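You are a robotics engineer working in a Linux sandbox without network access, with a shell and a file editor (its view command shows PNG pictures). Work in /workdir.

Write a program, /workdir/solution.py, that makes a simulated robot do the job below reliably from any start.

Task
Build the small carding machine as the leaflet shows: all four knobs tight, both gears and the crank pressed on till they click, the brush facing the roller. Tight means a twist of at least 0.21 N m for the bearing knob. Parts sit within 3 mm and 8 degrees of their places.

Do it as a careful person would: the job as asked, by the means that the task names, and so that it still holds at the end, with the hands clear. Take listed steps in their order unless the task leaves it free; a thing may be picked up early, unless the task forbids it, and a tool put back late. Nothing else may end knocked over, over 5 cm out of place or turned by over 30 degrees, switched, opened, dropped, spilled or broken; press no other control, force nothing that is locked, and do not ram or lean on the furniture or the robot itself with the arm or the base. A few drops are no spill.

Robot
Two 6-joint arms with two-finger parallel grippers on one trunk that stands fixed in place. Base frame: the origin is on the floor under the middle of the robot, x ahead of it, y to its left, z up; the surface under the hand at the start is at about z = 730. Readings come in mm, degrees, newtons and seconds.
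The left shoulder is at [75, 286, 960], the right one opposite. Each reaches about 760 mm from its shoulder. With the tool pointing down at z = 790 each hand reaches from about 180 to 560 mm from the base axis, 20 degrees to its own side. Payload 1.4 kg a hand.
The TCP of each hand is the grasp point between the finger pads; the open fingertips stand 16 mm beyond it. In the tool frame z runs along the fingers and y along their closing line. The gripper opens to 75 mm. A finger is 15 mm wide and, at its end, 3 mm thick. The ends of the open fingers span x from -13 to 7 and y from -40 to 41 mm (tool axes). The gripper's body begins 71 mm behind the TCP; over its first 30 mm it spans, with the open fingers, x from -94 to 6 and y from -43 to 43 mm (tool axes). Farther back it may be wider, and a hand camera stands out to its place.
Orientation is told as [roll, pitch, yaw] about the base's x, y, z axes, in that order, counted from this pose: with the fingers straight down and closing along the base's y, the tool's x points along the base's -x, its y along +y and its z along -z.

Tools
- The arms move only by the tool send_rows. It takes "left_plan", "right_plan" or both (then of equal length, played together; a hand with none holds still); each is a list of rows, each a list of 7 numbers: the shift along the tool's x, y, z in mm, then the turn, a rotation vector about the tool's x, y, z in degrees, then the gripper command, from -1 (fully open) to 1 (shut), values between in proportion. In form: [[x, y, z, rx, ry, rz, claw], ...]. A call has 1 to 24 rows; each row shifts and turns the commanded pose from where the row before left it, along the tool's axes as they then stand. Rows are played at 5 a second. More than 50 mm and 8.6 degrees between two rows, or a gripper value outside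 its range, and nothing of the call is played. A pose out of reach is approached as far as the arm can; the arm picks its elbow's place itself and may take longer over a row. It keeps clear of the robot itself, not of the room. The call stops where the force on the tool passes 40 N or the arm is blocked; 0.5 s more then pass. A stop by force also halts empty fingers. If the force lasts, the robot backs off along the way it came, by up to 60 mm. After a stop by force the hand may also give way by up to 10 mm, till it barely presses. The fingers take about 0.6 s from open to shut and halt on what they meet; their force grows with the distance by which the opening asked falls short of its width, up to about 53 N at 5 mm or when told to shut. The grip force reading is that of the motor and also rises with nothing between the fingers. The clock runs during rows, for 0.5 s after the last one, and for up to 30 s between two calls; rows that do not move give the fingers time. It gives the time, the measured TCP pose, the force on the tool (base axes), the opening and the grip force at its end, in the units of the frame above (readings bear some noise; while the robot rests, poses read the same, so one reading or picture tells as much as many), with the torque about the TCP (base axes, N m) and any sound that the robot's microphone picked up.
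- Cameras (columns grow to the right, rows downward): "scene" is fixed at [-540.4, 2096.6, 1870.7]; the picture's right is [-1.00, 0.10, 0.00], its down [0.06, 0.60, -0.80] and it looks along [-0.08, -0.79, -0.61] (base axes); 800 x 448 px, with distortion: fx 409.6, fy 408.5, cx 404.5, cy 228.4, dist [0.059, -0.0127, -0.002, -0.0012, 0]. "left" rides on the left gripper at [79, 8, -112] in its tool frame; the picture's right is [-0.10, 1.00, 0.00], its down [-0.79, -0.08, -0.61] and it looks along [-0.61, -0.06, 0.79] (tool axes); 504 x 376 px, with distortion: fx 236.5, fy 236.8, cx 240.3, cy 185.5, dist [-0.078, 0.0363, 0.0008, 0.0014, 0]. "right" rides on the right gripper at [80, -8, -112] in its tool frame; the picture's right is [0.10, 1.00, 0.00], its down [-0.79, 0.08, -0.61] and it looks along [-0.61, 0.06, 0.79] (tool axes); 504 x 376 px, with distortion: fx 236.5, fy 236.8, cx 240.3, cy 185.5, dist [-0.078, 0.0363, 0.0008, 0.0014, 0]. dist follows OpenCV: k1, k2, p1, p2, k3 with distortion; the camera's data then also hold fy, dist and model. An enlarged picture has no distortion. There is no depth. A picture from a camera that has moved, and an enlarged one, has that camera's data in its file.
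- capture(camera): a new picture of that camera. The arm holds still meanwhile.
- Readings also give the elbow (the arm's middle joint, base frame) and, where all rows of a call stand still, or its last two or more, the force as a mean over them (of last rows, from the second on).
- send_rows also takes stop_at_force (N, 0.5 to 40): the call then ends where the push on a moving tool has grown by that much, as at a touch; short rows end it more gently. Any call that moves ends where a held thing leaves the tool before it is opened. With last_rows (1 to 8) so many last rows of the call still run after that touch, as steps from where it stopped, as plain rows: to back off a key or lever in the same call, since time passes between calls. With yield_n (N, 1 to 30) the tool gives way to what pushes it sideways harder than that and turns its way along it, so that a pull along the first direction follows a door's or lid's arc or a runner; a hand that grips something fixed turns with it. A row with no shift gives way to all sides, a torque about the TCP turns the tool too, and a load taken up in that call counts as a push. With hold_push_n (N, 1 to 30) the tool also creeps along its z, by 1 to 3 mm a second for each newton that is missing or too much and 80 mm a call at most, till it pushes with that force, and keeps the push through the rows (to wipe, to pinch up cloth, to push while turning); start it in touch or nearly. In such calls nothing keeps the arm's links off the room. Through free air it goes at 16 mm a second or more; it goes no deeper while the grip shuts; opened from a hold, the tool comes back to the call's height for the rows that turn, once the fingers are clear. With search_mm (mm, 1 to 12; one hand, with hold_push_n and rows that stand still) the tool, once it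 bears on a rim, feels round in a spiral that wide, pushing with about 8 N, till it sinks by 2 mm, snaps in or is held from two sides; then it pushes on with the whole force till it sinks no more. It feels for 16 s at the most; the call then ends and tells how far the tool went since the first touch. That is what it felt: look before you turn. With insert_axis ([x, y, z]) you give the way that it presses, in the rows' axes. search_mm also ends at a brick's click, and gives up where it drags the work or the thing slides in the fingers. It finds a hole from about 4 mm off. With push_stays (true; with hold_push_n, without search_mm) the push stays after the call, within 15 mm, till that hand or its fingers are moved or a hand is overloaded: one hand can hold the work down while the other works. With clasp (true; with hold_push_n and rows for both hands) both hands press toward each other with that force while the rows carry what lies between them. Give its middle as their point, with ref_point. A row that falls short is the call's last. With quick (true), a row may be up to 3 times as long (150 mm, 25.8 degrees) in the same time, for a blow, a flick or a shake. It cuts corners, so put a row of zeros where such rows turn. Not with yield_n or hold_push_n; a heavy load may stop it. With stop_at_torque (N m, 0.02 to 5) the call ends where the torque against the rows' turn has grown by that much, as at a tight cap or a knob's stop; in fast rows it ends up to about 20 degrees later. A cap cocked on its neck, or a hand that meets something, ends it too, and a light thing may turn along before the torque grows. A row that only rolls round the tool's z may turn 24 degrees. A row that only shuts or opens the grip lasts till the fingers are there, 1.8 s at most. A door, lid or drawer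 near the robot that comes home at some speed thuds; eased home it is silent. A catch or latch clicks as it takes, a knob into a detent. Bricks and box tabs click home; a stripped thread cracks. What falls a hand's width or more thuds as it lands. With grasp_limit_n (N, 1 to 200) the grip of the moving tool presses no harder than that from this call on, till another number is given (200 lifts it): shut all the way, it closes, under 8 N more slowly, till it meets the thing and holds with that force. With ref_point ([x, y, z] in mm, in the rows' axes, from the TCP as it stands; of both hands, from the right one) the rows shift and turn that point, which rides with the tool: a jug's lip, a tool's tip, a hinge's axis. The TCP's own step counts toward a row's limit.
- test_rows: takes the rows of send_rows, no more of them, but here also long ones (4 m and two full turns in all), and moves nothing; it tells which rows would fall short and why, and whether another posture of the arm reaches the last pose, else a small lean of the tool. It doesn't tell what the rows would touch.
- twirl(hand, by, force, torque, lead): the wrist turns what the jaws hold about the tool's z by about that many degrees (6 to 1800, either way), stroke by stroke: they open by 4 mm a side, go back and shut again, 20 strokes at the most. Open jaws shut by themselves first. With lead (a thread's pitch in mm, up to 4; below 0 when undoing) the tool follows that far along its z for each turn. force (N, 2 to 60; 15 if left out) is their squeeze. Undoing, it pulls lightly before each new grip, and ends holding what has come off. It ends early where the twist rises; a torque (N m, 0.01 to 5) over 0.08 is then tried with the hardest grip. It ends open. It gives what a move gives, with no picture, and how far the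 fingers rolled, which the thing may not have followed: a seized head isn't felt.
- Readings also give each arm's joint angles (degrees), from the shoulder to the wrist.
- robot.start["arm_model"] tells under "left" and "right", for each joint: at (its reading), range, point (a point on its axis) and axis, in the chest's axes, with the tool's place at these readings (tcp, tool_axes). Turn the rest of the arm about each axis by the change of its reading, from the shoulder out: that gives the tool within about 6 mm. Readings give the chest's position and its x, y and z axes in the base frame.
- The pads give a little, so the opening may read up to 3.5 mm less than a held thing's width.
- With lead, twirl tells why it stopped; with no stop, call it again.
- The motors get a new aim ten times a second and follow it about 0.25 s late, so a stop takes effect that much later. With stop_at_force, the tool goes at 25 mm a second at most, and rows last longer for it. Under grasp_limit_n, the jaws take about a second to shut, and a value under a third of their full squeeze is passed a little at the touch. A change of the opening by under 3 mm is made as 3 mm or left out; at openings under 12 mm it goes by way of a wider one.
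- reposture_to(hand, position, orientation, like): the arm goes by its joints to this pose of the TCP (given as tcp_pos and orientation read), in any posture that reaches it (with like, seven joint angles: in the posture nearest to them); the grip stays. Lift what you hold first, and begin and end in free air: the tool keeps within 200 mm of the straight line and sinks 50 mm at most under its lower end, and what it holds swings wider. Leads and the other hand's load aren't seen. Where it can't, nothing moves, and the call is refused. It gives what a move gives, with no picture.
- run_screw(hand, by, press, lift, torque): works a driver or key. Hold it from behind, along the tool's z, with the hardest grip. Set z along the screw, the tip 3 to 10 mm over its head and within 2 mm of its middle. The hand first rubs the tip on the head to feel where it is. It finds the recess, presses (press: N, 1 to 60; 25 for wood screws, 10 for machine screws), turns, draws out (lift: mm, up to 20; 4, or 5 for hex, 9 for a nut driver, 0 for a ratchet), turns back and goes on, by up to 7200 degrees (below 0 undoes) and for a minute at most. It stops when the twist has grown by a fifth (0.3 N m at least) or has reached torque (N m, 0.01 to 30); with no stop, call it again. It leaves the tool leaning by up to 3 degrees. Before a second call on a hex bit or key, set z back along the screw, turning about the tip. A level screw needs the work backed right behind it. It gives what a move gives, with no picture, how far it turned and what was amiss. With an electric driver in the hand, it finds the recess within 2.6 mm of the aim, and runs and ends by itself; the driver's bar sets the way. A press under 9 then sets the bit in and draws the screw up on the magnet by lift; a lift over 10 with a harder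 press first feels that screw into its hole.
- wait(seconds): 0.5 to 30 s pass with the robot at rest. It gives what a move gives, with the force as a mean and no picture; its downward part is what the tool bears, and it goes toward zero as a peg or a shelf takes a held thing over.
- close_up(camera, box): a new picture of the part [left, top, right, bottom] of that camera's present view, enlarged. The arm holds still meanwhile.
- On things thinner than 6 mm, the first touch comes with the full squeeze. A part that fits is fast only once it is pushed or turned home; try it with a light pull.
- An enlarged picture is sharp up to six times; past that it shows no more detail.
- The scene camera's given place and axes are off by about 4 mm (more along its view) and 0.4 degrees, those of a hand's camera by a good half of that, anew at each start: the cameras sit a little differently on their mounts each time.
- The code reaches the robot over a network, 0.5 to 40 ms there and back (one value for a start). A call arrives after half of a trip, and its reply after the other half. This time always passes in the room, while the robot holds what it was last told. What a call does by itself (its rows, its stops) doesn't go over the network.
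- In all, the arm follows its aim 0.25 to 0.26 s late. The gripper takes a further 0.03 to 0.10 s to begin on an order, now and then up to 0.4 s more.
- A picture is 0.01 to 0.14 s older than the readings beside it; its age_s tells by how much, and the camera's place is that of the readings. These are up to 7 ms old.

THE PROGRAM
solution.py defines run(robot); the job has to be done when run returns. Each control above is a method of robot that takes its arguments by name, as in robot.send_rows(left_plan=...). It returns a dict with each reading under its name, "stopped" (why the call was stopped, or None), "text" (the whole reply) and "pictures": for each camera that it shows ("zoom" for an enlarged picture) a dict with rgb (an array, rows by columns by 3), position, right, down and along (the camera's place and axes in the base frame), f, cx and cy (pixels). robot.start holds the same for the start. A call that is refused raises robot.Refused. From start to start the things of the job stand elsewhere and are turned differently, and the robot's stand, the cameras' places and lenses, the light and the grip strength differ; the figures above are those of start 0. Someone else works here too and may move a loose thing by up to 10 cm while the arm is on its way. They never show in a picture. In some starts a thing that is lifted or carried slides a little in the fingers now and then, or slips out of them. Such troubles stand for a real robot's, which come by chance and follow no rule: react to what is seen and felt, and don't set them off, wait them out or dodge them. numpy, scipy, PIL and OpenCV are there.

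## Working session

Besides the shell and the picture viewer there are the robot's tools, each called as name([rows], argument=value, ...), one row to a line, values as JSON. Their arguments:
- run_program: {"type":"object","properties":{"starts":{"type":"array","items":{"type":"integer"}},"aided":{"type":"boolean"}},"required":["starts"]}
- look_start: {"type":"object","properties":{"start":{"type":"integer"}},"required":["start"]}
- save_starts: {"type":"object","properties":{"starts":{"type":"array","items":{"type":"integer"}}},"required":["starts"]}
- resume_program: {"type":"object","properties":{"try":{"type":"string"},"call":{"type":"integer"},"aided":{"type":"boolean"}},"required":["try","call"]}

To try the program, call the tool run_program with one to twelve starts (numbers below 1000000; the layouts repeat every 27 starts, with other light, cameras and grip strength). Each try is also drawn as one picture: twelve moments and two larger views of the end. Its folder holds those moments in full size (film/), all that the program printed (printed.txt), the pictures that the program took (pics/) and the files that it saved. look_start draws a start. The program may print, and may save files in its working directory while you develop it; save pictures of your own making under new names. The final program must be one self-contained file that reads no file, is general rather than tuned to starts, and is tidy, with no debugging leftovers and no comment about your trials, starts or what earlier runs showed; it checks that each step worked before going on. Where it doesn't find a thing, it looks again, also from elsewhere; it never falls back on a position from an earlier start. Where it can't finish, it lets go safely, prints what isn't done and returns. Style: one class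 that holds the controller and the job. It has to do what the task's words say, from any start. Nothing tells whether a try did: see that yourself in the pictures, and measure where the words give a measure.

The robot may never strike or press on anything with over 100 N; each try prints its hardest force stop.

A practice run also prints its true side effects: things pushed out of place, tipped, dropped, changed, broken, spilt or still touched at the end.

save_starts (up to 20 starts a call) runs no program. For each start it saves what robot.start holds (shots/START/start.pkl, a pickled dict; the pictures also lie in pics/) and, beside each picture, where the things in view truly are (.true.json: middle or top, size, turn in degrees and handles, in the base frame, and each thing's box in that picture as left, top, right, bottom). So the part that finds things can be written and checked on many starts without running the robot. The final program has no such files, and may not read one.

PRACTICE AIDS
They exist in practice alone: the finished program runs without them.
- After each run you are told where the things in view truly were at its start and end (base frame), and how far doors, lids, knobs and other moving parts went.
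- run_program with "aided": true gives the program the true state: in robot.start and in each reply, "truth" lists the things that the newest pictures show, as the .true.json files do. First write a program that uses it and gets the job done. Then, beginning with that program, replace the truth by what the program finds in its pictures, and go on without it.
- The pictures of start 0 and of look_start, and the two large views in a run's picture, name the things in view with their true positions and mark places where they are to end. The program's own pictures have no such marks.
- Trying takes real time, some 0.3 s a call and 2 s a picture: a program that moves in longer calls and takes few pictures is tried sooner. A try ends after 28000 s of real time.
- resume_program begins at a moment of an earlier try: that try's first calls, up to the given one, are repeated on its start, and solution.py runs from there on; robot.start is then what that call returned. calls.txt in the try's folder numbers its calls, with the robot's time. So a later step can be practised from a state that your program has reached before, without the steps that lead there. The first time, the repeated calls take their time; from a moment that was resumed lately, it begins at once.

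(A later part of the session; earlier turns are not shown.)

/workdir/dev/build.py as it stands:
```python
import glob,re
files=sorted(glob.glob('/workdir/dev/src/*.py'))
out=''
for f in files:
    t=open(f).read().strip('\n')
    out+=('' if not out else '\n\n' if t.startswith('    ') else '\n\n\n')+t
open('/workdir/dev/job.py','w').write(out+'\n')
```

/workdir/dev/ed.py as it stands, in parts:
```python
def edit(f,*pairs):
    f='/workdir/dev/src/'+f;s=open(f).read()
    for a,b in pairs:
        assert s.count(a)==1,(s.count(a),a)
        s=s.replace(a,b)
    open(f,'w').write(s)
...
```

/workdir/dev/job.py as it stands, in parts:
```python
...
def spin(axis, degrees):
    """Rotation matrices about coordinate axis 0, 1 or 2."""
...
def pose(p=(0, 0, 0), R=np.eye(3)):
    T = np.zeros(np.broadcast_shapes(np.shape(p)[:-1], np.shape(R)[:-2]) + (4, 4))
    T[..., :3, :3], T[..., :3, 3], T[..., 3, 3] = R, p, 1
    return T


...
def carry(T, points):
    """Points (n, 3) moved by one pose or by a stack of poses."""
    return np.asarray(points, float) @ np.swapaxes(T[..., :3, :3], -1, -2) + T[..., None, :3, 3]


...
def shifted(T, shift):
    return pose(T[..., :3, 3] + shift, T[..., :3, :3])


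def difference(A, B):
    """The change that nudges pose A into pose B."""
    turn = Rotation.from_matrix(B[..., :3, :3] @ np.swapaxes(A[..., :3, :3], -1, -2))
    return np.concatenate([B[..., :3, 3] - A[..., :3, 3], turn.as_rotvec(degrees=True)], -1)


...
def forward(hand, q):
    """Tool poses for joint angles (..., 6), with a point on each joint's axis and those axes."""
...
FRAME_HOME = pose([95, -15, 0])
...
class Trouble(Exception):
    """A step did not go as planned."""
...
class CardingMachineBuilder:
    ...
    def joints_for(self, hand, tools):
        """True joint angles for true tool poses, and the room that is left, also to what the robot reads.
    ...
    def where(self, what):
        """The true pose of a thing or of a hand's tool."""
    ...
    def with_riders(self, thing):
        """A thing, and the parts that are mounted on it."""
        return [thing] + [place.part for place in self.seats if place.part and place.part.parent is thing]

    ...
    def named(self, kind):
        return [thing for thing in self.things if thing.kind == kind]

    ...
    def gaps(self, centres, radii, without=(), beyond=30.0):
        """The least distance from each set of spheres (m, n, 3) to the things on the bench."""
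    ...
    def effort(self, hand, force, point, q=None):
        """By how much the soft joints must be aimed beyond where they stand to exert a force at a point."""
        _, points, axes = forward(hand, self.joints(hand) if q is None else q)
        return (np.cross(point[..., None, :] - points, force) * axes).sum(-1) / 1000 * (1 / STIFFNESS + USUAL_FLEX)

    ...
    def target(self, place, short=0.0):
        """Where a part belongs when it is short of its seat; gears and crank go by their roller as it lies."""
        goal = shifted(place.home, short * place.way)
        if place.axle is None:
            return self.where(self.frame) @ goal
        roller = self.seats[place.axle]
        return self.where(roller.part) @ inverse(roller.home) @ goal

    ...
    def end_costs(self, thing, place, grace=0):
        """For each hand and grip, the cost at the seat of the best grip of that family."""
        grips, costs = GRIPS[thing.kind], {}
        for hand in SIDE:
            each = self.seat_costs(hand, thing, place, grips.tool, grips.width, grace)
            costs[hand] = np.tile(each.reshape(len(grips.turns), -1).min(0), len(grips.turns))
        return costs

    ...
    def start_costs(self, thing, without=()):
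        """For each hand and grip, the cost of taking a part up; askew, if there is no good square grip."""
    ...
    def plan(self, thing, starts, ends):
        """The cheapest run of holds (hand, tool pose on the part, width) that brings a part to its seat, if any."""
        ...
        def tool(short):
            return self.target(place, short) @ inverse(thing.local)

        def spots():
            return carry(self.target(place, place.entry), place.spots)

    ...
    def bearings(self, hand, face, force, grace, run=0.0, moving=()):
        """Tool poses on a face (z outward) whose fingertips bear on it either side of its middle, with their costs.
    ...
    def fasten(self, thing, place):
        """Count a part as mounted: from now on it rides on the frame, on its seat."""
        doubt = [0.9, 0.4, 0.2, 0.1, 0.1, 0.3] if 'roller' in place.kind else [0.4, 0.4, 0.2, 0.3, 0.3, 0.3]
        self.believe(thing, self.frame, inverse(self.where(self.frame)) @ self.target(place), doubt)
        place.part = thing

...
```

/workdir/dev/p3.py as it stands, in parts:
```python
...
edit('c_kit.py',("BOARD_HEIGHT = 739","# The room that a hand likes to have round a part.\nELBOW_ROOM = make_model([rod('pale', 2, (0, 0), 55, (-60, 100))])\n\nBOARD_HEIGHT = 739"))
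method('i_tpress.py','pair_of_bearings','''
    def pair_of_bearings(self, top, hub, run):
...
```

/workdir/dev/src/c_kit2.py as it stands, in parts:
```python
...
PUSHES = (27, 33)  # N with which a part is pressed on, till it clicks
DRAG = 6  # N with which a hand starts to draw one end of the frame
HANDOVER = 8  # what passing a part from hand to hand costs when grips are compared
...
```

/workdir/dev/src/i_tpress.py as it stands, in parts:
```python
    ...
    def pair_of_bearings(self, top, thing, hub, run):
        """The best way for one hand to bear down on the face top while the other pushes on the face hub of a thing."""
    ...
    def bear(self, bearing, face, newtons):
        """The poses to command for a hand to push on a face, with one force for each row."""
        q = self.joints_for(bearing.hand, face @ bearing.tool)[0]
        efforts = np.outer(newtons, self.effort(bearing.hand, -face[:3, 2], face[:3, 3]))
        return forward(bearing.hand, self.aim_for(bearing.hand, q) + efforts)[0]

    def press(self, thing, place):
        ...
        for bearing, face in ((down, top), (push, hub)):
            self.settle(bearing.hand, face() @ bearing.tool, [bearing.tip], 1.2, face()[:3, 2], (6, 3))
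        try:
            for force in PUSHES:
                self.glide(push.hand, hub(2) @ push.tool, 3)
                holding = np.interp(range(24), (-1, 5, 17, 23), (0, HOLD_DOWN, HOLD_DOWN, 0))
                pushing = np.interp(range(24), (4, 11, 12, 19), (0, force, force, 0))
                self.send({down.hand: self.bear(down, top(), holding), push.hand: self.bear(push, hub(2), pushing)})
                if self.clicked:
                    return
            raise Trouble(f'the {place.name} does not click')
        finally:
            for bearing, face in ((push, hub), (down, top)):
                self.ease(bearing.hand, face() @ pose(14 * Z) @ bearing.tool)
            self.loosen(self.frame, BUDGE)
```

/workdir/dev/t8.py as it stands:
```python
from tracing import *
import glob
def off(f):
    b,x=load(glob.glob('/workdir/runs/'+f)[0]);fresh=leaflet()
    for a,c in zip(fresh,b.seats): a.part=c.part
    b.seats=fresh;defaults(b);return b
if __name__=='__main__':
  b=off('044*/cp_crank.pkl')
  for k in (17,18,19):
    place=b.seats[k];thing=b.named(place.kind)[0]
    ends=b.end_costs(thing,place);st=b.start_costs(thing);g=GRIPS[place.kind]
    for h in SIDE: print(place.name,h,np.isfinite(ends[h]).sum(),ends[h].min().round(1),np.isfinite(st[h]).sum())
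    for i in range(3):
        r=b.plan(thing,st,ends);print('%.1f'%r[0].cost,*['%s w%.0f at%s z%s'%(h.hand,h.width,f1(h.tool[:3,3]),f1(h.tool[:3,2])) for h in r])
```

```bash
cd /workdir; cat v.sh; for r in 070_start45 070_start153; do echo $r; grep "TROUBLE\|CHECKPOINT" runs/$r/log.txt | cut -c1-110 | tail -32; done; sed -n 140,330p dev/src/g_motion.py
```

```text
#!/bin/bash
# v.sh RUN FROM TO
sed -n "$2,$3p" /workdir/runs/$1/log.txt | grep -v "CHECKPOINT\|real \|offset short" | sed -E 's/ cam (\[[^]]*\] ?)+//; s/  +\|/ |/g; s/  +/ /g; s/\[0.0 0.0 0.0 0.0 0.0 0.0\]//g' | cut -c1-${4:-140}
070_start45
 807  1034  CHECKPOINT far left knob
 947  1297  CHECKPOINT far right knob
1177  1648  CHECKPOINT near left knob
1280  1861  CHECKPOINT near right knob
1432  2140  CHECKPOINT large gear
1547  2297  CHECKPOINT small gear
1608  2374   TROUBLE the small gear does not click
1608  2374   CHECKPOINT t1
1616  2390  CHECKPOINT small gear again
1637  2425   TROUBLE the small gear does not click
1637  2425   CHECKPOINT t2
1645  2441  CHECKPOINT small gear again
1667  2474   TROUBLE a move was refused: row 1 steps farther than a row can; nothing moved
1667  2474   CHECKPOINT t3
1675  2490  CHECKPOINT small gear again
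1696  2522   TROUBLE a move was refused: row 1 steps farther than a row can; nothing moved
1696  2522   CHECKPOINT t4
1704  2538  CHECKPOINT small gear again
1730  2576   TROUBLE the small gear does not click
1730  2576   CHECKPOINT t5
1738  2593  CHECKPOINT small gear again
1759  2627   TROUBLE the small gear does not click
1759  2627   CHECKPOINT t6
1767  2644  CHECKPOINT small gear again
1789  2675   TROUBLE a move was refused: row 1 steps farther than a row can; nothing moved
1789  2675   CHECKPOINT t7
1797  2692  CHECKPOINT small gear again
1818  2722   TROUBLE a move was refused: row 1 steps farther than a row can; nothing moved
1818  2722   CHECKPOINT t8
1818  2722  TROUBLE the small gear could not be fitted
1818  2722  CHECKPOINT t9
1823  2733 CHECKPOINT last
070_start153
 909  1242  CHECKPOINT far left knob
1053  1501  CHECKPOINT far right knob
1296  1888  CHECKPOINT near left knob
1403  2103  CHECKPOINT near right knob
1547  2358  CHECKPOINT large gear
1644  2497  CHECKPOINT small gear
1705  2571   TROUBLE a move was refused: row 1 steps farther than a row can; nothing moved
1705  2571   CHECKPOINT t6
1713  2588  CHECKPOINT small gear again
1737  2622   TROUBLE a move was refused: row 1 steps farther than a row can; nothing moved
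1737  2622   CHECKPOINT t7
1745  2639  CHECKPOINT small gear again
1766  2672   TROUBLE a move was refused: row 1 steps farther than a row can; nothing moved
1766  2672   CHECKPOINT t8
1774  2688  CHECKPOINT small gear again
1796  2721   TROUBLE a move was refused: row 1 steps farther than a row can; nothing moved
1796  2721   CHECKPOINT t9
1804  2737  CHECKPOINT small gear again
1825  2770   TROUBLE a move was refused: row 1 steps farther than a row can; nothing moved
1825  2770   CHECKPOINT t10
1833  2787  CHECKPOINT small gear again
1854  2821   TROUBLE the small gear does not click
1854  2821   CHECKPOINT t11
1862  2838  CHECKPOINT small gear again
1883  2870   TROUBLE the small gear does not click
1883  2870   CHECKPOINT t12
1891  2887  CHECKPOINT small gear again
1910  2914   TROUBLE the left hand is held back
1910  2914   CHECKPOINT t13
1910  2914  TROUBLE the small gear could not be fitted
1910  2914  CHECKPOINT t14
1914  2925 CHECKPOINT last
        load = self.arms[hand].load
        if not load:
            return 0.0
        return self.effort(hand, WEIGHTS[load.kind] * Z, (self.tool_at(hand, q) @ load.local)[..., :3, 3], q)

    def aim_for(self, hand, q):
        """The joint angles to command for the arm to truly stand at q."""
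        return self.as_read(hand, q) + self.burden(hand, q) + self.arms[hand].sag

    def aimed(self, hand):
        """The true pose that the tool would have if nothing held it back."""
        q = backward(hand, self.arms[hand].aim)[0] - self.arms[hand].sag
        q = q + self.joint_error(hand, q)
        return self.tool_at(hand, q - self.burden(hand, q))

    @staticmethod
    def in_rows(poses, pace):
        """The poses after the first, with more put in where a step is too long for one row."""
        rows = []
        for start, change in zip(poses, difference(np.array(poses[:-1]), np.array(poses[1:]))):
            count = int(max(length(change[:3]) / 48, length(change[3:]) / 8.3) / pace) + 1
            rows.append(nudged(start, np.outer(np.arange(1, count + 1) / count, change)))
        return np.concatenate(rows)

    def send(self, runs, **options):
        """Command a run of poses for each hand in runs, all in one call. Gives why it was stopped, if it was."""
        for hand, aims in runs.items():
            steps = inverse(np.concatenate([[self.arms[hand].aim], aims[:-1]])) @ aims
            turns = Rotation.from_matrix(steps[:, :3, :3]).as_rotvec(degrees=True)
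            rows = np.c_[steps[:, :3, 3], turns, np.full(len(steps), self.arms[hand].claw)]
            options[hand + '_plan'] = rows.round(4).tolist()
        try:
            self.take_reading(self.robot.send_rows(**options))
        except self.robot.Refused as refusal:
            raise Trouble(f'a move was refused: {refusal}') from refusal
        for hand, aims in runs.items():
            self.arms[hand].aim = self.read_pose(hand) if self.reading['stopped'] else aims[-1]
        return self.reading['stopped']

    def play(self, hand, aims, opening=None, again=True, **options):
        """Set the fingers, then command a run of poses. Gives False where a twist or the arm's reach ended it."""
        arm, asked = self.arms[hand], aims
        if opening is not None:
            arm.claw, aims = float(np.clip(1 - 2 * opening / FULL_OPENING, -1, 1)), [arm.aim, *aims]
        aims = self.in_rows([arm.aim, *aims], 3 if options.get('quick') else 1)
        for first in range(0, len(aims), 24):
            chunk = np.concatenate([[arm.aim], aims[first:first + 24]])
            stopped = self.send({hand: chunk[1:]}, **options)
            if stopped:
                if again and not first and re.search('row 1 .*blocked', stopped):
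                    return self.play(hand, asked, opening, False, **options)
                if 'torque grew' not in stopped and (len(asked) or 'blocked' not in stopped):
                    raise Trouble(stopped.split(';')[0])
                return False
            short = re.search(r'out of reach.*?row (\d+).*?short by ([\d.]+) mm and ([\d.]+) deg', self.reading['text'])
            if short:
                row = int(short[1])
                back = difference(chunk[row], chunk[row - 1])
                sizes = length(back.reshape(2, 3))
                share = sizes @ [float(short[2]), float(short[3])] / max(sizes @ sizes, 1e-9)
                arm.aim = nudged(chunk[row], min(share, 1) * back)
                return False
        return True

    def follow(self, hand, stops, pace):
        """Go through true joint angles in straight joint moves, easing in and out.

        A stop leaves the robot's own aim only roughly known, so it is set right by where the arm comes to rest.
        """
        arm, expected = self.arms[hand], forward(hand, self.as_read(hand, stops[-1]))[0]
        arm.sag = np.zeros(6)
        stops = [backward(hand, arm.aim)[0]] + [self.aim_for(hand, q) for q in stops]
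        q = np.concatenate([np.linspace(a, b, 40, endpoint=False) for a, b in zip(stops, stops[1:])] + [stops[-1:]])
        tools = forward(hand, q)[0]
        steps = difference(tools[:-1], tools[1:])
        effort = np.maximum.reduce([length(steps[:, :3]) / 36, length(steps[:, 3:]) / 7.5,
                                    np.abs(np.diff(q, axis=0)).max(1) / 8]) / pace
        done = np.r_[0, np.cumsum(effort + 1e-9)]
        speeds = np.ones(int(done[-1]) + 3)
        speeds[[0, -2, -1]] = 0.5, 0.5, 0.2
        marks = np.cumsum(speeds) / speeds.sum() * done[-1]
        if not self.play(hand, forward(hand, np.array([np.interp(marks, done, joint) for joint in q.T]).T)[0]):
            return False
        miss = difference(expected, self.read_pose(hand))
        arm.aim = nudged(arm.aim, np.interp(length(miss * [1, 1, 1, 4, 4, 4]), (6, 14), (0.12, 0.9)) * miss)
        return True

    def travel(self, hand, goal):
        """Like go_to, but the other arm makes room if it has to."""
        alone = self.clearance(hand, goal[None], with_load=True)[0]
        together = self.clearance(hand, goal[None], with_load=True, mind_other=True)[0]
        if together < min(alone, 25) and not self.arms[OTHER[hand]].load:
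            self.rest(OTHER[hand])
        try:
            self.go_to(hand, goal)
        except Trouble:
            if self.reading['stopped'] or self.arms[OTHER[hand]].load:
                raise
            self.rest(OTHER[hand])
            self.go_to(hand, goal)

    def get_clear(self, hand):
        """Draw a hand out of a tight place in a straight line, and make sure that it has come."""
        start = self.joints(hand)
        clear = self.lead_out(hand, start)
        if np.abs(clear - start).max() > 0.3:
            moved = self.glide(hand, self.tool_at(hand, clear), 14)
            if not moved or length((self.aimed(hand) - self.where(hand))[:3, 3]) > 35:
                self.ease(hand, self.where(hand))
                raise Trouble(f'the {hand} hand does not come clear')
        return clear

    def go_to(self, hand, goal):
        """Go to true joint angles by a clear way, with a straight run where start or end is tight."""
        ends = self.get_clear(hand), self.lead_out(hand, goal)
        for margin, pace in ((22, 1), (11, 0.4)):
            stops = self.route(hand, *ends, margin)
            if stops is not None:
                break
        else:
            raise Trouble(f'there is no clear way for the {hand} arm')
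        arrived = self.follow(hand, stops[1:], pace)
        if not (arrived and (np.abs(stops[-1] - goal).max() < 0.3 or self.glide(hand, self.tool_at(hand, goal), 10))):
            raise Trouble(f'the {hand} arm was stopped on its way')

    def rest(self, hand):
        if np.abs(self.joints(hand) - self.rest_joints(hand)).max() > 4:
            self.go_to(hand, self.rest_joints(hand))

    def trace(self, hand, tools, efforts=0.0, **options):
        """Lead the tool through true poses that lie close together; efforts are added to the joints' aims."""
        q = self.aim_for(hand, self.joints_for(hand, tools)[0]) + efforts
        if q[-1, 2] < 20:
            raise Trouble(f'the {hand} arm would be stretched too far')
        return self.play(hand, forward(hand, q)[0], **options)

    def glide(self, hand, goal, step=8.0, **options):
        """Move the tool along a straight line."""
        start = self.aimed(hand)
        change = difference(start, goal)
        count = int(max(length(change[:3]), 2 * length(change[3:])) / step) + 1
        return self.trace(hand, nudged(start, np.outer(np.arange(1, count + 1) / count, change)), **options)

    def ease(self, hand, goal):
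        """Take the aim straight through the joints to a pose near the tool, which lets any push fade."""
        start = backward(hand, self.arms[hand].aim)[0]
        end = self.aim_for(hand, self.joints_for(hand, goal)[0])
        count = int(np.abs(end - start).max() / 2) + 2
        self.play(hand, forward(hand, np.linspace(start, end, count + 1)[1:])[0])

    def settle(self, hand, goal, spots, tolerance, way=Z, lead=()):
        """Correct the aim till spots that ride on the tool stand within tolerance; along way counts less.

        With lead, the tool first creeps in from those distances along way, so that no joint has to turn back.
        """
        arm, sag, excess = self.arms[hand], self.arms[hand].sag, 1
        for short in [*lead] + [0] * (7 - len(lead) // 2):
            aim = shifted(goal, short * way)
            if length(difference(self.aimed(hand), aim)) > 0.2 and not self.glide(hand, aim):
                raise Trouble(f'the {hand} hand was stopped')
            here = self.where(hand)
            miss = carry(here, spots) - carry(aim, spots)
            excused = (0.75 if lead else 0.6) * np.outer(miss @ way, way)
            if not short and length(miss - excused).max() < tolerance:
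                return
            if excess > 1 and length(miss).max() > 4:
                arm.sag = sag
                self.ease(hand, here)
                raise Trouble(f'the {hand} hand is held back')
            wanted, reached = self.joints_for(hand, np.array([shifted(aim, excused.mean(0) * bool(lead)), here]))[0]
            arm.sag = arm.sag + 0.75 * (wanted - reached)
            pull = difference(*forward(hand, [reached, reached + arm.sag])[0])
            excess = max(1, np.abs(arm.sag).max() / 7, length(pull * [1, 1, 1, 3, 3, 3]) / 17)
            arm.sag /= excess

    def fingers(self, hand, opening):
        self.play(hand, [], opening)

    def ready(self, hand, opening):
        """Set the empty fingers for their next task, once they are clear of what they last stood round."""
        self.get_clear(hand)
        before = self.opening(hand)
        self.fingers(hand, opening)
        if self.opening(hand) > opening + 5:
            self.fingers(hand, before)
            raise Trouble(f'something is between the fingers of the {hand} hand')

    def snap(self, hand, points=None, least=90):
        """A view from a hand's camera, enlarged to just hold the given points."""
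        lens = self.arms[hand].lens
        size = np.array(lens['rgb'].shape[1::-1])
```

```bash
cd /workdir; n=$(grep -n "CHECKPOINT small gear$" runs/070_start45/log.txt | cut -d: -f1); m=$(grep -n "CHECKPOINT t3" runs/070_start45/log.txt | cut -d: -f1); echo $n $m; ./v.sh 070_start45 $n $m 150 | grep -v "snap\|absorb" | tail -90
```

```text
1128 1215
1547 2297 plan small gear 2.3 right at[-6.4 0.0 7.7] z[0.6 0.0 -0.8]
1547 2297 > grasp small gear
1549 2300 fingers right 53 -> 52.8
1553 2307 settle right 1 miss [0.8 0.5 2.0]
1554 2307 look#263 r| frame 0.77/134 | small gear 0.77/67 [-2.0 -0.1 0.2 -0.0 -0.2 0.1]
1556 2309 settle right 2 miss [-0.8 0.4 1.0]
1557 2309 look#264 r| frame 0.69/94 | small gear 0.57/69 [0.1 -0.1 -0.3 0.0 -0.4 -0.1]
1558 2310 settle right 1 miss [0.4 0.3 0.6]
1559 2312 fingers right 0 -> 39.2
1560 2314 drawn out small gear by [0.1 -0.7 19.8] F [2.1 2.3 -2.4] lag 5.2
1561 2314 look#265 r| frame 0.87/83 | small gear 0.50/59 [-0.2 -0.1 0.1 -0.0 -0.9 -0.0]
1561 2314 mistrust right
1561 2314 look#266 r| frame 0.87/83 | small gear 0.54/55 [-2.2 -0.2 3.4 -0.0 0.3 -0.0]
1561 2314 mistrust right
1561 2314 look#267 r| frame 0.87/83 | small gear 0.50/58 [-0.5 -0.2 0.4 -0.1 -1.8 -0.1]
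1561 2314 mistrust right
1561 2314 look#268 r| frame 0.87/82 | small gear 0.54/60 [-1.0 -0.2 1.4 -0.2 0.3 -0.3]
1561 2314 plan small gear 1.3 right at[-6.5 0.1 7.8] z[0.6 -0.0 -0.8]
1561 2314 > engage small gear small gear
1568 2324 look#269 lr| frame 0.83/154 | small gear 0.79/59 [-1.0 -0.0 1.7 0.1 1.6 0.2]
1570 2327 settle right 2 miss [-1.0 0.2 0.3]
1572 2327 look#270 lr| frame 0.81/148 | small gear 0.78/66 [-0.0 -0.0 0.0 0.1 0.3 0.1]
1575 2330 settle right 3 miss [0.1 -0.5 0.3]
1578 2331 look#271 lr| frame 0.82/194 | small gear 0.78/70 [-0.2 0.0 0.3 0.0 0.5 0.0]
1580 2338 stir 1.2 [-1.3 0.1 0.7 0.2 0.5 0.3] -> [2.3 -0.2 0.0 0.3 -0.7 -0.1]
1580 2338 > release small gear frame
1581 2338 fingers right 53 -> 53.2
1582 2340 > review small gear small gear
1584 2340 look#272 lr| frame 0.74/237 | small gear 0.78/70 
1584 2340 trial ev 10.6 sup 0.73 par 0.90 at [-0.5 0.1 -0.6 -0.2 2.4 0.8]
1584 2340 trial ev 9.9 sup 0.71 par 0.90 at [-0.4 -0.3 -0.5 -0.2 1.9 0.8]
1584 2340 > press small gear small gear
1587 2346 fingers right 12 -> 12.2
1590 2351 look#273 r| frame 0.73/208 | small gear 0.69/49 [-0.2 0.1 0.0 -0.0 0.6 -0.2]
1591 2353 fingers left 12 -> 11.7
1594 2358 look#274 l| frame 0.86/164 | small gear 0.72/42 [0.0 0.1 -0.1 -0.1 -0.0 0.0]
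1597 2361 settle right 3 miss [-0.5 0.4 -0.0]
1602 2365 settle left 5 miss [0.2 -0.6 -0.2]
1604 2368 both stopped in row 8 (right hand): the arm was blocked (hand on something outside); the commanded pose is now the measured one right step [
1606 2371 both stopped in row 8 (right hand): the arm was blocked (hand on something outside); the commanded pose is now the measured one right step [
1608 2374 TROUBLE the small gear does not click
1608 2374 > recover
1612 2384 RESYNC right [-3.2 2.7 16.2 -2.5 4.3 -0.3]
1612 2384 > find_frame
1614 2386 look#275 l| frame 0.89/213 | small gear 0.44/34 [0.1 0.1 -0.0 -0.2 0.3 -0.1]
1616 2390 look#276 r| frame 0.83/279 | small gear 0.49/35 [0.3 -0.1 0.1 0.6 0.9 0.5]
1616 2390 frame at [-40.3 4.6 -0.0 -0.0 -0.2 4.7]
1616 2390 > press small gear small gear
1618 2400 fingers right 12 -> 12.2
1621 2403 look#277 r| frame 0.73/225 | small gear 0.34/45 [0.0 0.0 0.0 -0.0 0.1 0.1]
1622 2405 fingers left 12 -> 11.7
1625 2410 look#278 l| frame 0.85/169 | small gear 0.47/46 [-0.0 -0.0 0.1 0.2 0.0 0.1]
1628 2413 settle right 3 miss [0.1 0.1 0.0]
1631 2416 settle left 3 miss [0.1 -0.6 0.2]
1633 2419 both stopped in row 8 (right hand): the arm was blocked (hand on something outside); the commanded pose is now the measured one right step [
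1635 2422 both stopped in row 8 (right hand): the arm was blocked (hand on something outside); the commanded pose is now the measured one right step [
1637 2425 TROUBLE the small gear does not click
1637 2425 > recover
1641 2435 RESYNC right [-2.7 2.4 19.2 -2.7 4.4 -0.2]
1641 2435 > find_frame
1643 2437 look#279 l| frame 0.90/223 | small gear 0.46/33 [-0.2 -0.1 0.0 0.9 -0.3 0.2]
1645 2441 look#280 r| frame 0.52/277 | small gear 0.37/35 [0.1 -0.1 -0.0 0.2 0.5 0.2]
1645 2441 frame at [-40.2 4.4 -0.0 -0.1 -0.2 4.7]
1645 2441 > press small gear small gear
1647 2450 fingers right 12 -> 12.2
1650 2454 look#281 r| frame 0.75/230 | small gear 0.35/49 [0.0 -0.0 -0.0 0.1 -0.1 0.0]
1651 2455 fingers left 12 -> 11.7
1654 2460 look#282 l| frame 0.85/170 | small gear 0.52/48 [-0.0 -0.0 0.0 0.1 -0.0 0.1]
1657 2464 settle right 3 miss [0.1 -0.7 1.0]
1661 2467 settle left 4 miss [0.3 0.8 -0.9]
1663 2470 both stopped in row 9 (right hand): the arm was blocked (hand on something outside); the commanded pose is now the measured one right step [
1667 2474 TROUBLE a move was refused: row 1 steps farther than a row can; nothing moved
```

View /workdir/runs/070_start45/film.png

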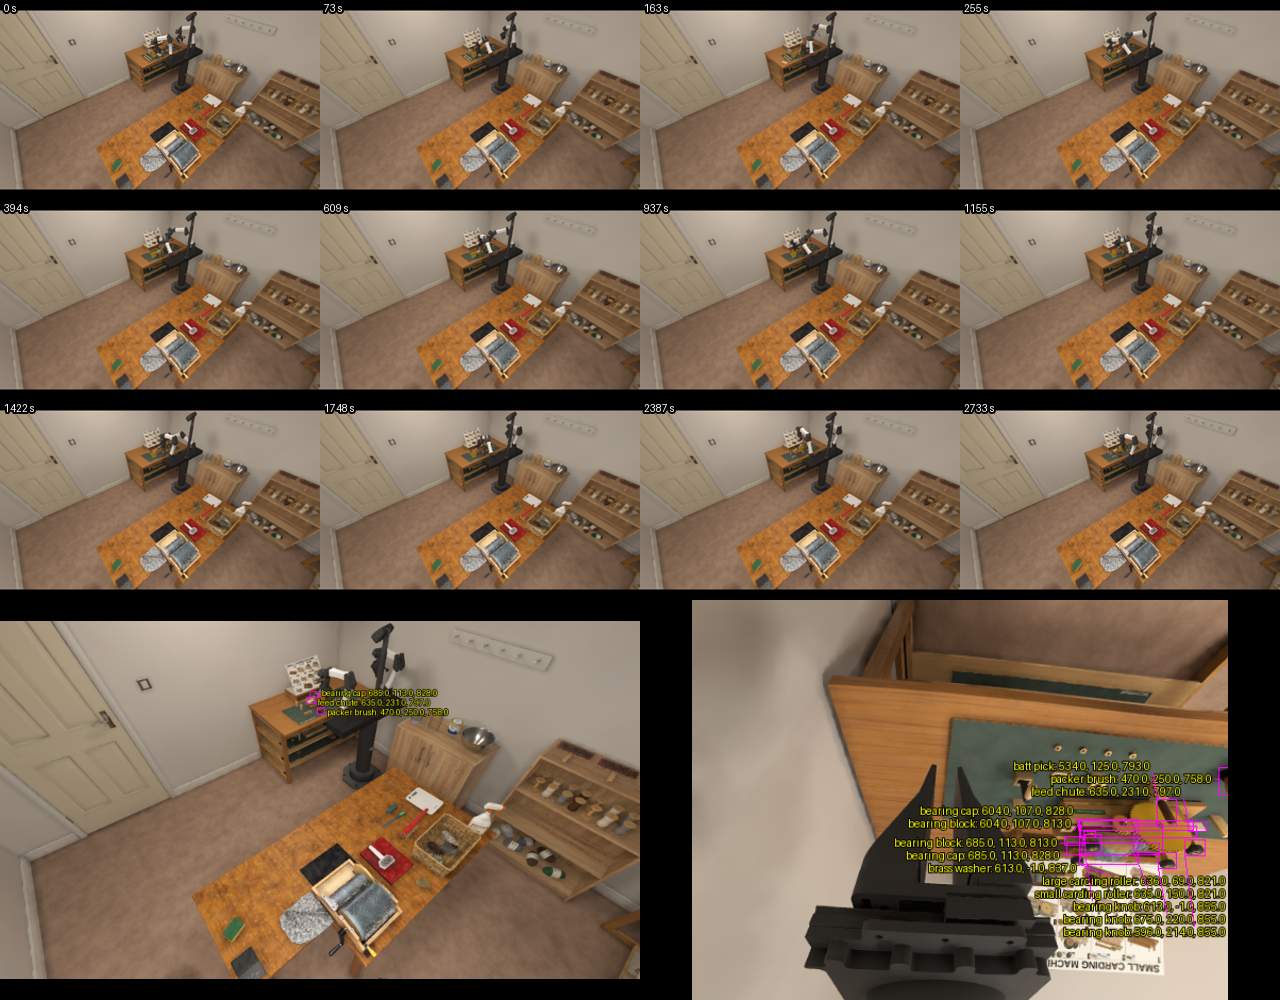

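```bash
cd /workdir; grep -h " both " runs/070_start45/log.txt runs/070_start153/log.txt | sed 's/the arm was blocked (hand on something outside); the commanded pose is now the measured one/BLOCKED/' | cut -c1-260; grep -n "both" -B8 -A6 dev/tracing.py | head -50; grep -n "^STIFFNESS\|^USUAL_FLEX" dev/src/*.py; for r in runs/06[0-4]*; do grep -h " both " $r/log.txt 2>/dev/null| sed 's/the arm was blocked (hand on something outside); the commanded pose is now the measured one/BLOCKED/' | cut -c1-200 | grep -c BLOCKED; done | tr '\n' ' '
```

```text
1545  2294   both None left step [26.3 4.5] z[0.2 -0.6 -0.8] right step [12.2 0.4] z[1.0 0.0 -0.0] []
1604  2368   both stopped in row 8 (right hand): BLOCKED right step [40.9 6.6] z[0.4 0.5 -0.8] left step [13.9 2.5] z[1.0 0.2 -0.2] []
1606  2371   both stopped in row 8 (right hand): BLOCKED right step [41.1 6.7] z[0.4 0.5 -0.8] left step [17.3 3.1] z[1.0 0.2 -0.2] []
1633  2419   both stopped in row 8 (right hand): BLOCKED right step [41.2 6.6] z[0.4 0.5 -0.8] left step [15.5 2.8] z[1.0 0.2 -0.2] []
1635  2422   both stopped in row 8 (right hand): BLOCKED right step [41.1 6.6] z[0.4 0.5 -0.8] left step [19.0 3.5] z[1.0 0.2 -0.2] []
1663  2470   both stopped in row 9 (right hand): BLOCKED right step [41.1 6.6] z[0.4 0.5 -0.8] left step [15.6 2.9] z[1.0 0.2 -0.2] []
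1692  2518   both stopped in row 9 (right hand): BLOCKED right step [41.1 6.6] z[0.4 0.5 -0.8] left step [15.5 2.8] z[1.0 0.2 -0.2] []
1726  2571   both stopped in row 9 (right hand): BLOCKED right step [40.9 6.6] z[0.4 0.5 -0.8] left step [14.0 2.6] z[1.0 0.2 -0.2] []
1728  2574   both stopped in row 8 (right hand): BLOCKED right step [41.2 6.7] z[0.4 0.5 -0.8] left step [17.4 3.2] z[1.0 0.2 -0.2] []
1755  2622   both stopped in row 9 (right hand): BLOCKED right step [42.4 6.8] z[0.5 0.3 -0.8] left step [18.5 3.4] z[1.0 -0.0 -0.2] []
1757  2625   both stopped in row 8 (right hand): BLOCKED right step [42.5 6.9] z[0.5 0.3 -0.8] left step [22.5 4.1] z[1.0 -0.0 -0.2] []
1785  2672   both stopped in row 9 (right hand): BLOCKED right step [41.2 6.7] z[0.4 0.5 -0.8] left step [15.5 2.9] z[1.0 0.2 -0.2] []
1814  2718   both stopped in row 8 (right hand): BLOCKED right step [40.9 6.6] z[0.4 0.5 -0.8] left step [13.8 2.5] z[0.9 0.2 -0.2] []
1642  2494   both None left step [26.0 4.4] z[0.2 -0.6 -0.8] right step [13.9 1.2] z[1.0 0.3 -0.0] []
1701  2568   both stopped in row 8 (right hand): BLOCKED right step [43.0 6.9] z[0.5 0.3 -0.8] left step [17.7 3.2] z[1.0 0.0 -0.2] []
1733  2619   both stopped in row 9 (right hand): BLOCKED right step [42.9 6.9] z[0.5 0.3 -0.8] left step [17.9 3.3] z[1.0 0.0 -0.2] []
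1762  2668   both stopped in row 8 (right hand): BLOCKED right step [43.2 6.9] z[0.5 0.3 -0.8] left step [17.8 3.2] z[1.0 0.0 -0.2] []
1792  2718   both stopped in row 8 (right hand): BLOCKED right step [43.2 6.9] z[0.5 0.3 -0.8] left step [16.7 3.0] z[1.0 0.1 -0.2] []
1821  2766   both stopped in row 9 (right hand): BLOCKED right step [43.2 6.9] z[0.5 0.3 -0.8] left step [18.3 3.3] z[1.0 -0.0 -0.2] []
1850  2815   both stopped in row 9 (right hand): BLOCKED right step [43.2 6.9] z[0.5 0.3 -0.8] left step [17.7 3.2] z[1.0 0.0 -0.2] []
1852  2818   both stopped in row 8 (right hand): BLOCKED right step [43.2 6.9] z[0.5 0.3 -0.8] left step [21.6 3.9] z[1.0 0.0 -0.2] []
1879  2864   both stopped in row 8 (right hand): BLOCKED right step [43.3 7.0] z[0.5 0.3 -0.8] left step [16.8 3.0] z[1.0 0.1 -0.2] []
1881  2867   both stopped in row 8 (right hand): BLOCKED right step [43.4 7.0] z[0.5 0.3 -0.8] left step [20.5 3.7] z[1.0 0.1 -0.2] []
63-        def cu(**k): got['r']=sv(**k);return got['r']
64-        s.robot.close_up=cu;s.snap(hand,c0+size*CUBE,20);del s.robot.close_up
65-        s.log('names',[t['name'] for t in got['r'].get('truth',[])])
66-        for t in got['r'].get('truth',[]):
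67-            if any(w in t['name'] for w in words): s.log('TRUTH',{k:v for k,v in t.items() if k!='box'})
68-        s.log('BELIEF',f1(c),'frame',f1(s.where(s.frame)[:3,3]))
69-    def send(s,runs,**o):
70-        r=super().send(runs,**o)
71:        if len(runs)>1: s.log('both',r,*['%s step %s z%s'%(h,f1([length(d[:,:3]).max(),length(d[:,3:]).max()]),f1(a[0,:3,2])) for h,a in runs.items() for d in [difference(a[:-1],a[1:])]],[l for l in s.reading['text'].split('\n') if 'reach' in l])
72-        return r
73-    def follow(s,hand,stops,pace):
74-        e=forward(hand,s.as_read(hand,stops[-1]))[0];r=super().follow(hand,stops,pace);m=difference(e,s.read_pose(hand))
75-        if length(m*[1,1,1,4,4,4])>9: s.log('RESYNC',hand,f1(m))
76-        return r
77-    def best_guise(s,thing,trial,views):
dev/src/a_geometry.py:102:STIFFNESS = np.radians([80, 80, 80, 10, 10, 10])  # N m for each degree that a joint is held off its aim
dev/src/d_state.py:7:USUAL_FLEX = np.array([0, 0.05, 0.05, 0.5, 0.7, 0.7])
0 0 0 0 0 0 0 0 0 0 0 0 0 0 0 0 0 0 0 0 0 0 0 0 0 0 0 
```

```bash
cd /workdir; cat runs/0[56]*/log.txt 2>/dev/null | grep " both None" | sed -E 's/.*both None (left|right) step \[([0-9.]+) ([0-9.]+)\].* step \[([0-9.]+) ([0-9.]+)\].*/\2 \3 \4 \5/' | sort -n | awk '{a[NR]=$0} END{print NR; for(i=1;i<=NR;i+=int(NR/12)) print a[i]; for(i=NR-8;i<=NR;i++) print a[i]}'; cd dev; export PYTHONPATH=/workdir/dev:$PYTHONPATH; ls ../runs/070_start45/*gear*.pkl; cat > /tmp/p1.py <<'E'
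from t24 import *
for run in ('070_start45','070_start153'):
  b=off(run+'/cp_small_gear_again.pkl')
  print(run,f1(difference(FRAME_HOME,b.frame.local)))
  for k in (13,14):
    top=b.where(b.seats[k].part)@pose(33*Z)
    for hand in SIDE:
      for o in b.bearings(hand,top,HOLD_DOWN,0)[:4]:
        q=b.joints_for(hand,top@o.tool)[0]
        print(k,hand,'cost %.1f'%o.cost,'effort',f1(b.effort(hand,-25*Z,top[:3,3],q)),'q',f1(q),'z',f1((top@o.tool)[:3,2]))
E
python3 /tmp/p1.py
```

```text
147
10.8 0.7 28.0 5.6
14.6 2.5 14.8 3.0
15.2 2.6 30.4 5.9
17.4 3.0 16.1 1.4
21.2 3.7 12.2 2.8
23.9 4.5 28.0 5.7
24.6 4.1 14.1 3.2
25.6 4.3 17.3 3.0
26.1 4.5 13.9 2.9
26.4 4.5 13.7 3.1
27.6 4.7 17.4 3.0
29.8 5.1 17.7 3.8
35.6 6.0 17.7 3.9
31.0 5.4 17.0 3.5
31.1 5.5 17.3 3.6
31.5 5.7 12.9 2.3
34.9 5.9 13.0 2.7
35.0 5.9 13.6 2.8
35.5 6.0 18.2 3.9
35.6 6.0 17.7 3.9
35.6 6.0 18.0 3.9
35.7 6.1 18.3 3.9
../runs/070_start45/cp_large_gear.pkl
../runs/070_start45/cp_small_gear.pkl
../runs/070_start45/cp_small_gear_again.pkl
070_start45 [-40.3 4.5 -0.1 -0.1 -0.2 4.7]
13 left cost 16.8 effort [0.0 9.8 5.9 8.7 4.0 0.5] q [5.1 50.2 54.8 55.1 67.4 -45.8] z [0.3 -0.4 -0.9]
13 left cost 17.0 effort [0.0 9.8 6.2 11.0 2.4 0.7] q [6.2 45.8 63.2 45.9 73.7 -30.1] z [0.4 -0.3 -0.9]
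13 left cost 17.9 effort [0.0 9.8 6.3 12.5 0.7 0.8] q [7.5 43.3 67.9 40.5 81.2 -15.2] z [0.5 -0.2 -0.9]
13 left cost 18.0 effort [0.0 9.8 6.2 11.1 -5.1 0.7] q [11.8 45.4 64.0 45.1 105.1 28.3] z [0.5 0.2 -0.9]
14 left cost 25.8 effort [0.0 11.5 7.4 20.9 -5.4 1.2] q [32.0 53.8 55.6 28.4 105.0 16.2] z [0.7 -0.1 -0.7]
14 left cost 26.8 effort [0.0 11.5 7.5 22.2 -2.0 1.2] q [29.4 51.5 60.2 23.9 92.8 3.4] z [0.6 -0.3 -0.7]
14 left cost 27.1 effort [0.0 11.5 7.5 21.9 1.3 1.2] q [26.8 52.2 58.8 25.3 80.4 -9.2] z [0.5 -0.4 -0.7]
14 left cost 27.4 effort [0.0 11.5 7.3 19.8 4.6 1.1] q [24.4 56.3 50.7 32.8 68.6 -22.5] z [0.4 -0.6 -0.7]
14 right cost 24.9 effort [0.0 11.7 7.5 21.9 1.2 0.2] q [28.6 55.8 54.2 26.6 84.4 -4.4] z [0.6 0.4 -0.7]
14 right cost 25.1 effort [0.0 11.7 7.3 20.3 4.6 0.2] q [26.1 59.0 47.9 32.2 72.3 -17.3] z [0.4 0.5 -0.7]
14 right cost 25.5 effort [0.0 11.7 7.5 21.7 -2.1 0.3] q [31.2 56.2 53.4 27.4 96.8 8.1] z [0.7 0.2 -0.7]
14 right cost 28.3 effort [0.0 11.7 7.3 19.8 -5.5 0.3] q [33.6 60.3 45.0 34.9 108.6 21.3] z [0.7 0.1 -0.7]
070_start153 [-41.7 12.1 0.0 -0.0 -0.5 5.3]
13 left cost 22.9 effort [0.0 9.6 5.8 7.9 11.4 0.2] q [-1.5 49.7 60.6 51.9 48.6 -63.5] z [0.3 -0.7 -0.7]
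13 left cost 23.3 effort [0.0 9.7 6.4 13.7 8.7 0.6] q [-0.2 40.7 77.7 31.9 55.4 -44.6] z [0.4 -0.6 -0.7]
13 left cost 24.2 effort [0.0 9.7 6.1 10.3 -5.5 1.1] q [10.7 45.9 64.1 44.5 105.5 28.1] z [0.5 0.2 -0.9]
13 left cost 24.3 effort [0.0 9.7 5.8 8.0 -7.3 1.0] q [11.8 50.0 56.3 53.2 112.0 43.7] z [0.4 0.3 -0.9]
14 left cost 28.9 effort [0.0 11.4 7.2 19.1 4.4 1.0] q [23.2 56.7 51.0 32.3 68.7 -22.7] z [0.4 -0.6 -0.7]
14 left cost 29.2 effort [0.0 11.4 7.4 21.2 1.1 1.2] q [25.7 52.7 59.1 24.7 80.5 -9.3] z [0.6 -0.4 -0.7]
14 left cost 29.3 effort [0.0 11.4 7.3 20.1 -5.5 1.5] q [30.9 54.2 56.0 27.7 105.1 16.1] z [0.7 -0.1 -0.7]
14 left cost 29.5 effort [0.0 11.4 7.4 21.5 -2.2 1.4] q [28.3 51.9 60.6 23.3 92.9 3.2] z [0.7 -0.3 -0.7]
14 right cost 33.0 effort [0.0 11.9 7.5 22.2 -1.7 -0.1] q [31.8 58.6 49.0 28.9 96.5 7.8] z [0.7 0.3 -0.7]
14 right cost 33.4 effort [0.0 11.9 7.6 22.3 1.7 -0.1] q [29.3 58.3 49.7 28.2 84.1 -4.7] z [0.6 0.4 -0.7]
14 right cost 40.1 effort [0.0 11.8 7.4 20.7 5.0 -0.0] q [26.8 62.0 42.3 34.4 72.1 -17.6] z [0.4 0.6 -0.7]
14 right cost 51.1 effort [0.0 11.8 7.3 20.3 -5.0 -0.1] q [34.2 63.2 39.6 36.8 108.4 20.8] z [0.7 0.1 -0.7]
```

```bash
cd /workdir/dev; export PYTHONPATH=/workdir/dev:$PYTHONPATH; grep -n "frame at" ../runs/070_start45/log.txt | cut -c1-80 | awk 'NR%2==0' | head -14;  grep -n "frame at" ../runs/070_start153/log.txt | cut -c1-80 | head -24 | tail -16; cat > /tmp/e1.py <<'E'
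from ed import *
edit('c_kit2.py',("DRAG = 6 ","MOST_EFFORT = 18  # degrees by which a joint is aimed beyond its place; from about 20 on the arm counts as blocked\nDRAG = 6 "))
edit('i_tpress.py',
('''push on a face, with one force for each row."""''','''push on a face, with one force for each row, as far as it can."""'''),
("""        return forward(bearing.hand, self.aim_for""","""        efforts *= min(1, MOST_EFFORT / np.abs(efforts).max())
        return forward(bearing.hand, self.aim_for"""),
("""                if self.clicked:
                    return
            raise Trouble(f'the {place.name} does not click')
""","""                if self.clicked or self.reading['stopped']:
                    break
            if not self.clicked:
                raise Trouble(f'the {place.name} does not click')
"""))
E
python3 /tmp/e1.py; python3 build.py; cat > /tmp/p2.py <<'E'
from t24 import *
import time
for run in ('070_start45','070_start153'):
  b=off(run+'/cp_small_gear_again.pkl')
  print(run,f1(b.where(b.bench)[:3,3]),f1(difference(FRAME_HOME,b.frame.local)))
  b.fasten(b.named('small gear')[0],b.seats[16])
  for k in (17,18,19):
    place=b.seats[k];thing=b.named(place.kind)[0]
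    for grace in (0,5):
        ends=b.end_costs(thing,place,grace);least=min(c.min() for c in ends.values())
        if least<20: break
    holds=b.plan(thing,b.start_costs(thing),ends)
    print(place.name,'grace',grace,'least %.1f'%least,[(h.hand,f1(h.tool[:3,3]),f1(h.tool[:3,2]),round(h.cost)) for h in holds])
    if k==17:
        print(' hover gap',b.gaps(carry(b.target(place,place.entry+place.hover),thing.model.cloud)[None],0.0,[thing]+b.with_riders(b.frame))[0])
        thing.parent,thing.local=b.frame,shifted(place.home,place.rest*place.way)
        top,hub=b.where(b.seats[14].part)@pose(33*Z),b.target(place,place.rest)@pose(-place.spots[0],spin(1,-90))
        d,p=b.pair_of_bearings(top,thing,hub,place.rest);print(' press',d.hand,d.cost,p.cost)
    b.fasten(thing,place)
E
python3 /tmp/p2.py
```

```text
84:  94   156   frame at [-50.1 1.5 -0.8 0.0 -0.3 25.7]
114: 132   208   frame at [-51.8 1.5 -0.6 0.1 -0.3 30.0]
456: 580   723   frame at [-32.7 7.8 -0.2 0.0 -0.2 11.1]
483: 614   772   frame at [-43.7 3.1 -0.1 -0.0 -0.2 7.3]
512: 651   827   frame at [-39.9 4.7 -0.1 -0.0 -0.2 5.0]
1201:1645  2441    frame at [-40.2 4.4 -0.0 -0.1 -0.2 4.7]
1241:1704  2538    frame at [-40.3 4.5 -0.0 -0.1 -0.2 4.6]
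1284:1767  2644    frame at [-40.2 4.5 -0.1 -0.1 -0.2 4.7]
264: 304   409    frame at [-53.1 3.0 0.1 0.1 -0.4 30.1]
388: 467   611    frame at [-53.4 3.1 0.1 0.1 -0.3 30.1]
500: 609   795   frame at [-65.7 -4.3 0.2 0.1 -0.3 24.7]
516: 630   830   frame at [-41.0 12.9 0.2 0.0 -0.4 12.8]
530: 649   856   frame at [-48.5 9.4 0.2 0.1 -0.4 10.3]
544: 667   885   frame at [-39.0 13.5 0.2 0.0 -0.4 6.2]
559: 686   912   frame at [-41.2 12.7 0.2 0.0 -0.4 5.4]
651: 785  1063    frame at [-41.4 12.6 0.0 0.1 -0.4 5.4]
723: 866  1184    frame at [-41.4 12.6 0.1 0.1 -0.4 5.4]
1288:1713  2588    frame at [-41.9 12.2 0.1 0.0 -0.4 5.3]
1308:1745  2639    frame at [-41.9 12.2 0.0 -0.0 -0.4 5.3]
1328:1774  2688    frame at [-41.8 12.2 0.0 -0.0 -0.4 5.3]
1348:1804  2737    frame at [-41.8 12.1 0.0 -0.0 -0.4 5.3]
1368:1833  2787    frame at [-41.8 12.2 0.0 -0.0 -0.5 5.3]
1389:1862  2838    frame at [-41.7 12.2 0.0 -0.1 -0.5 5.2]
1410:1891  2887    frame at [-41.7 12.1 0.0 -0.0 -0.5 5.3]
070_start45 [581.8 132.1 741.7] [-40.3 4.5 -0.1 -0.1 -0.2 4.7]
crank grace 0 least 8.7 [('right', '[-1.0 -6.1 37.1]', '[0.0 0.8 -0.6]', 23), ('left', '[-11.3 0.0 -6.5]', '[0.9 0.0 0.5]', 23)]
 hover gap 18.185489000066582
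 press right 25.097930533443893 18.27823017019488
pick grace 0 least 7.1 [('left', '[-3.7 -3.7 39.0]', '[0.6 0.6 -0.5]', 14)]
brush grace 5 least 11.7 [('left', '[0.0 -6.1 8.9]', '[0.0 0.8 0.6]', 34), ('right', '[8.8 0.0 51.7]', '[0.8 0.0 -0.6]', 34)]
070_start153 [584.2 138.3 740.4] [-41.7 12.1 0.0 -0.0 -0.5 5.3]
crank grace 0 least 11.4 [('left', '[-30.0 0.0 55.5]', '[1.0 0.0 0.0]', 31), ('right', '[-8.4 0.0 -7.1]', '[0.8 0.0 0.6]', 31)]
 hover gap 17.317883118739474
 press right 33.43689324452099 18.943837466896813
pick grace 0 least 6.9 [('left', '[-4.9 2.8 38.1]', '[0.8 -0.5 -0.3]', 17)]
brush grace 5 least 17.4 [('left', '[0.0 -6.1 8.9]', '[0.0 0.8 0.6]', 49), ('right', '[8.8 0.0 51.7]', '[0.8 0.0 -0.6]', 49)]
```

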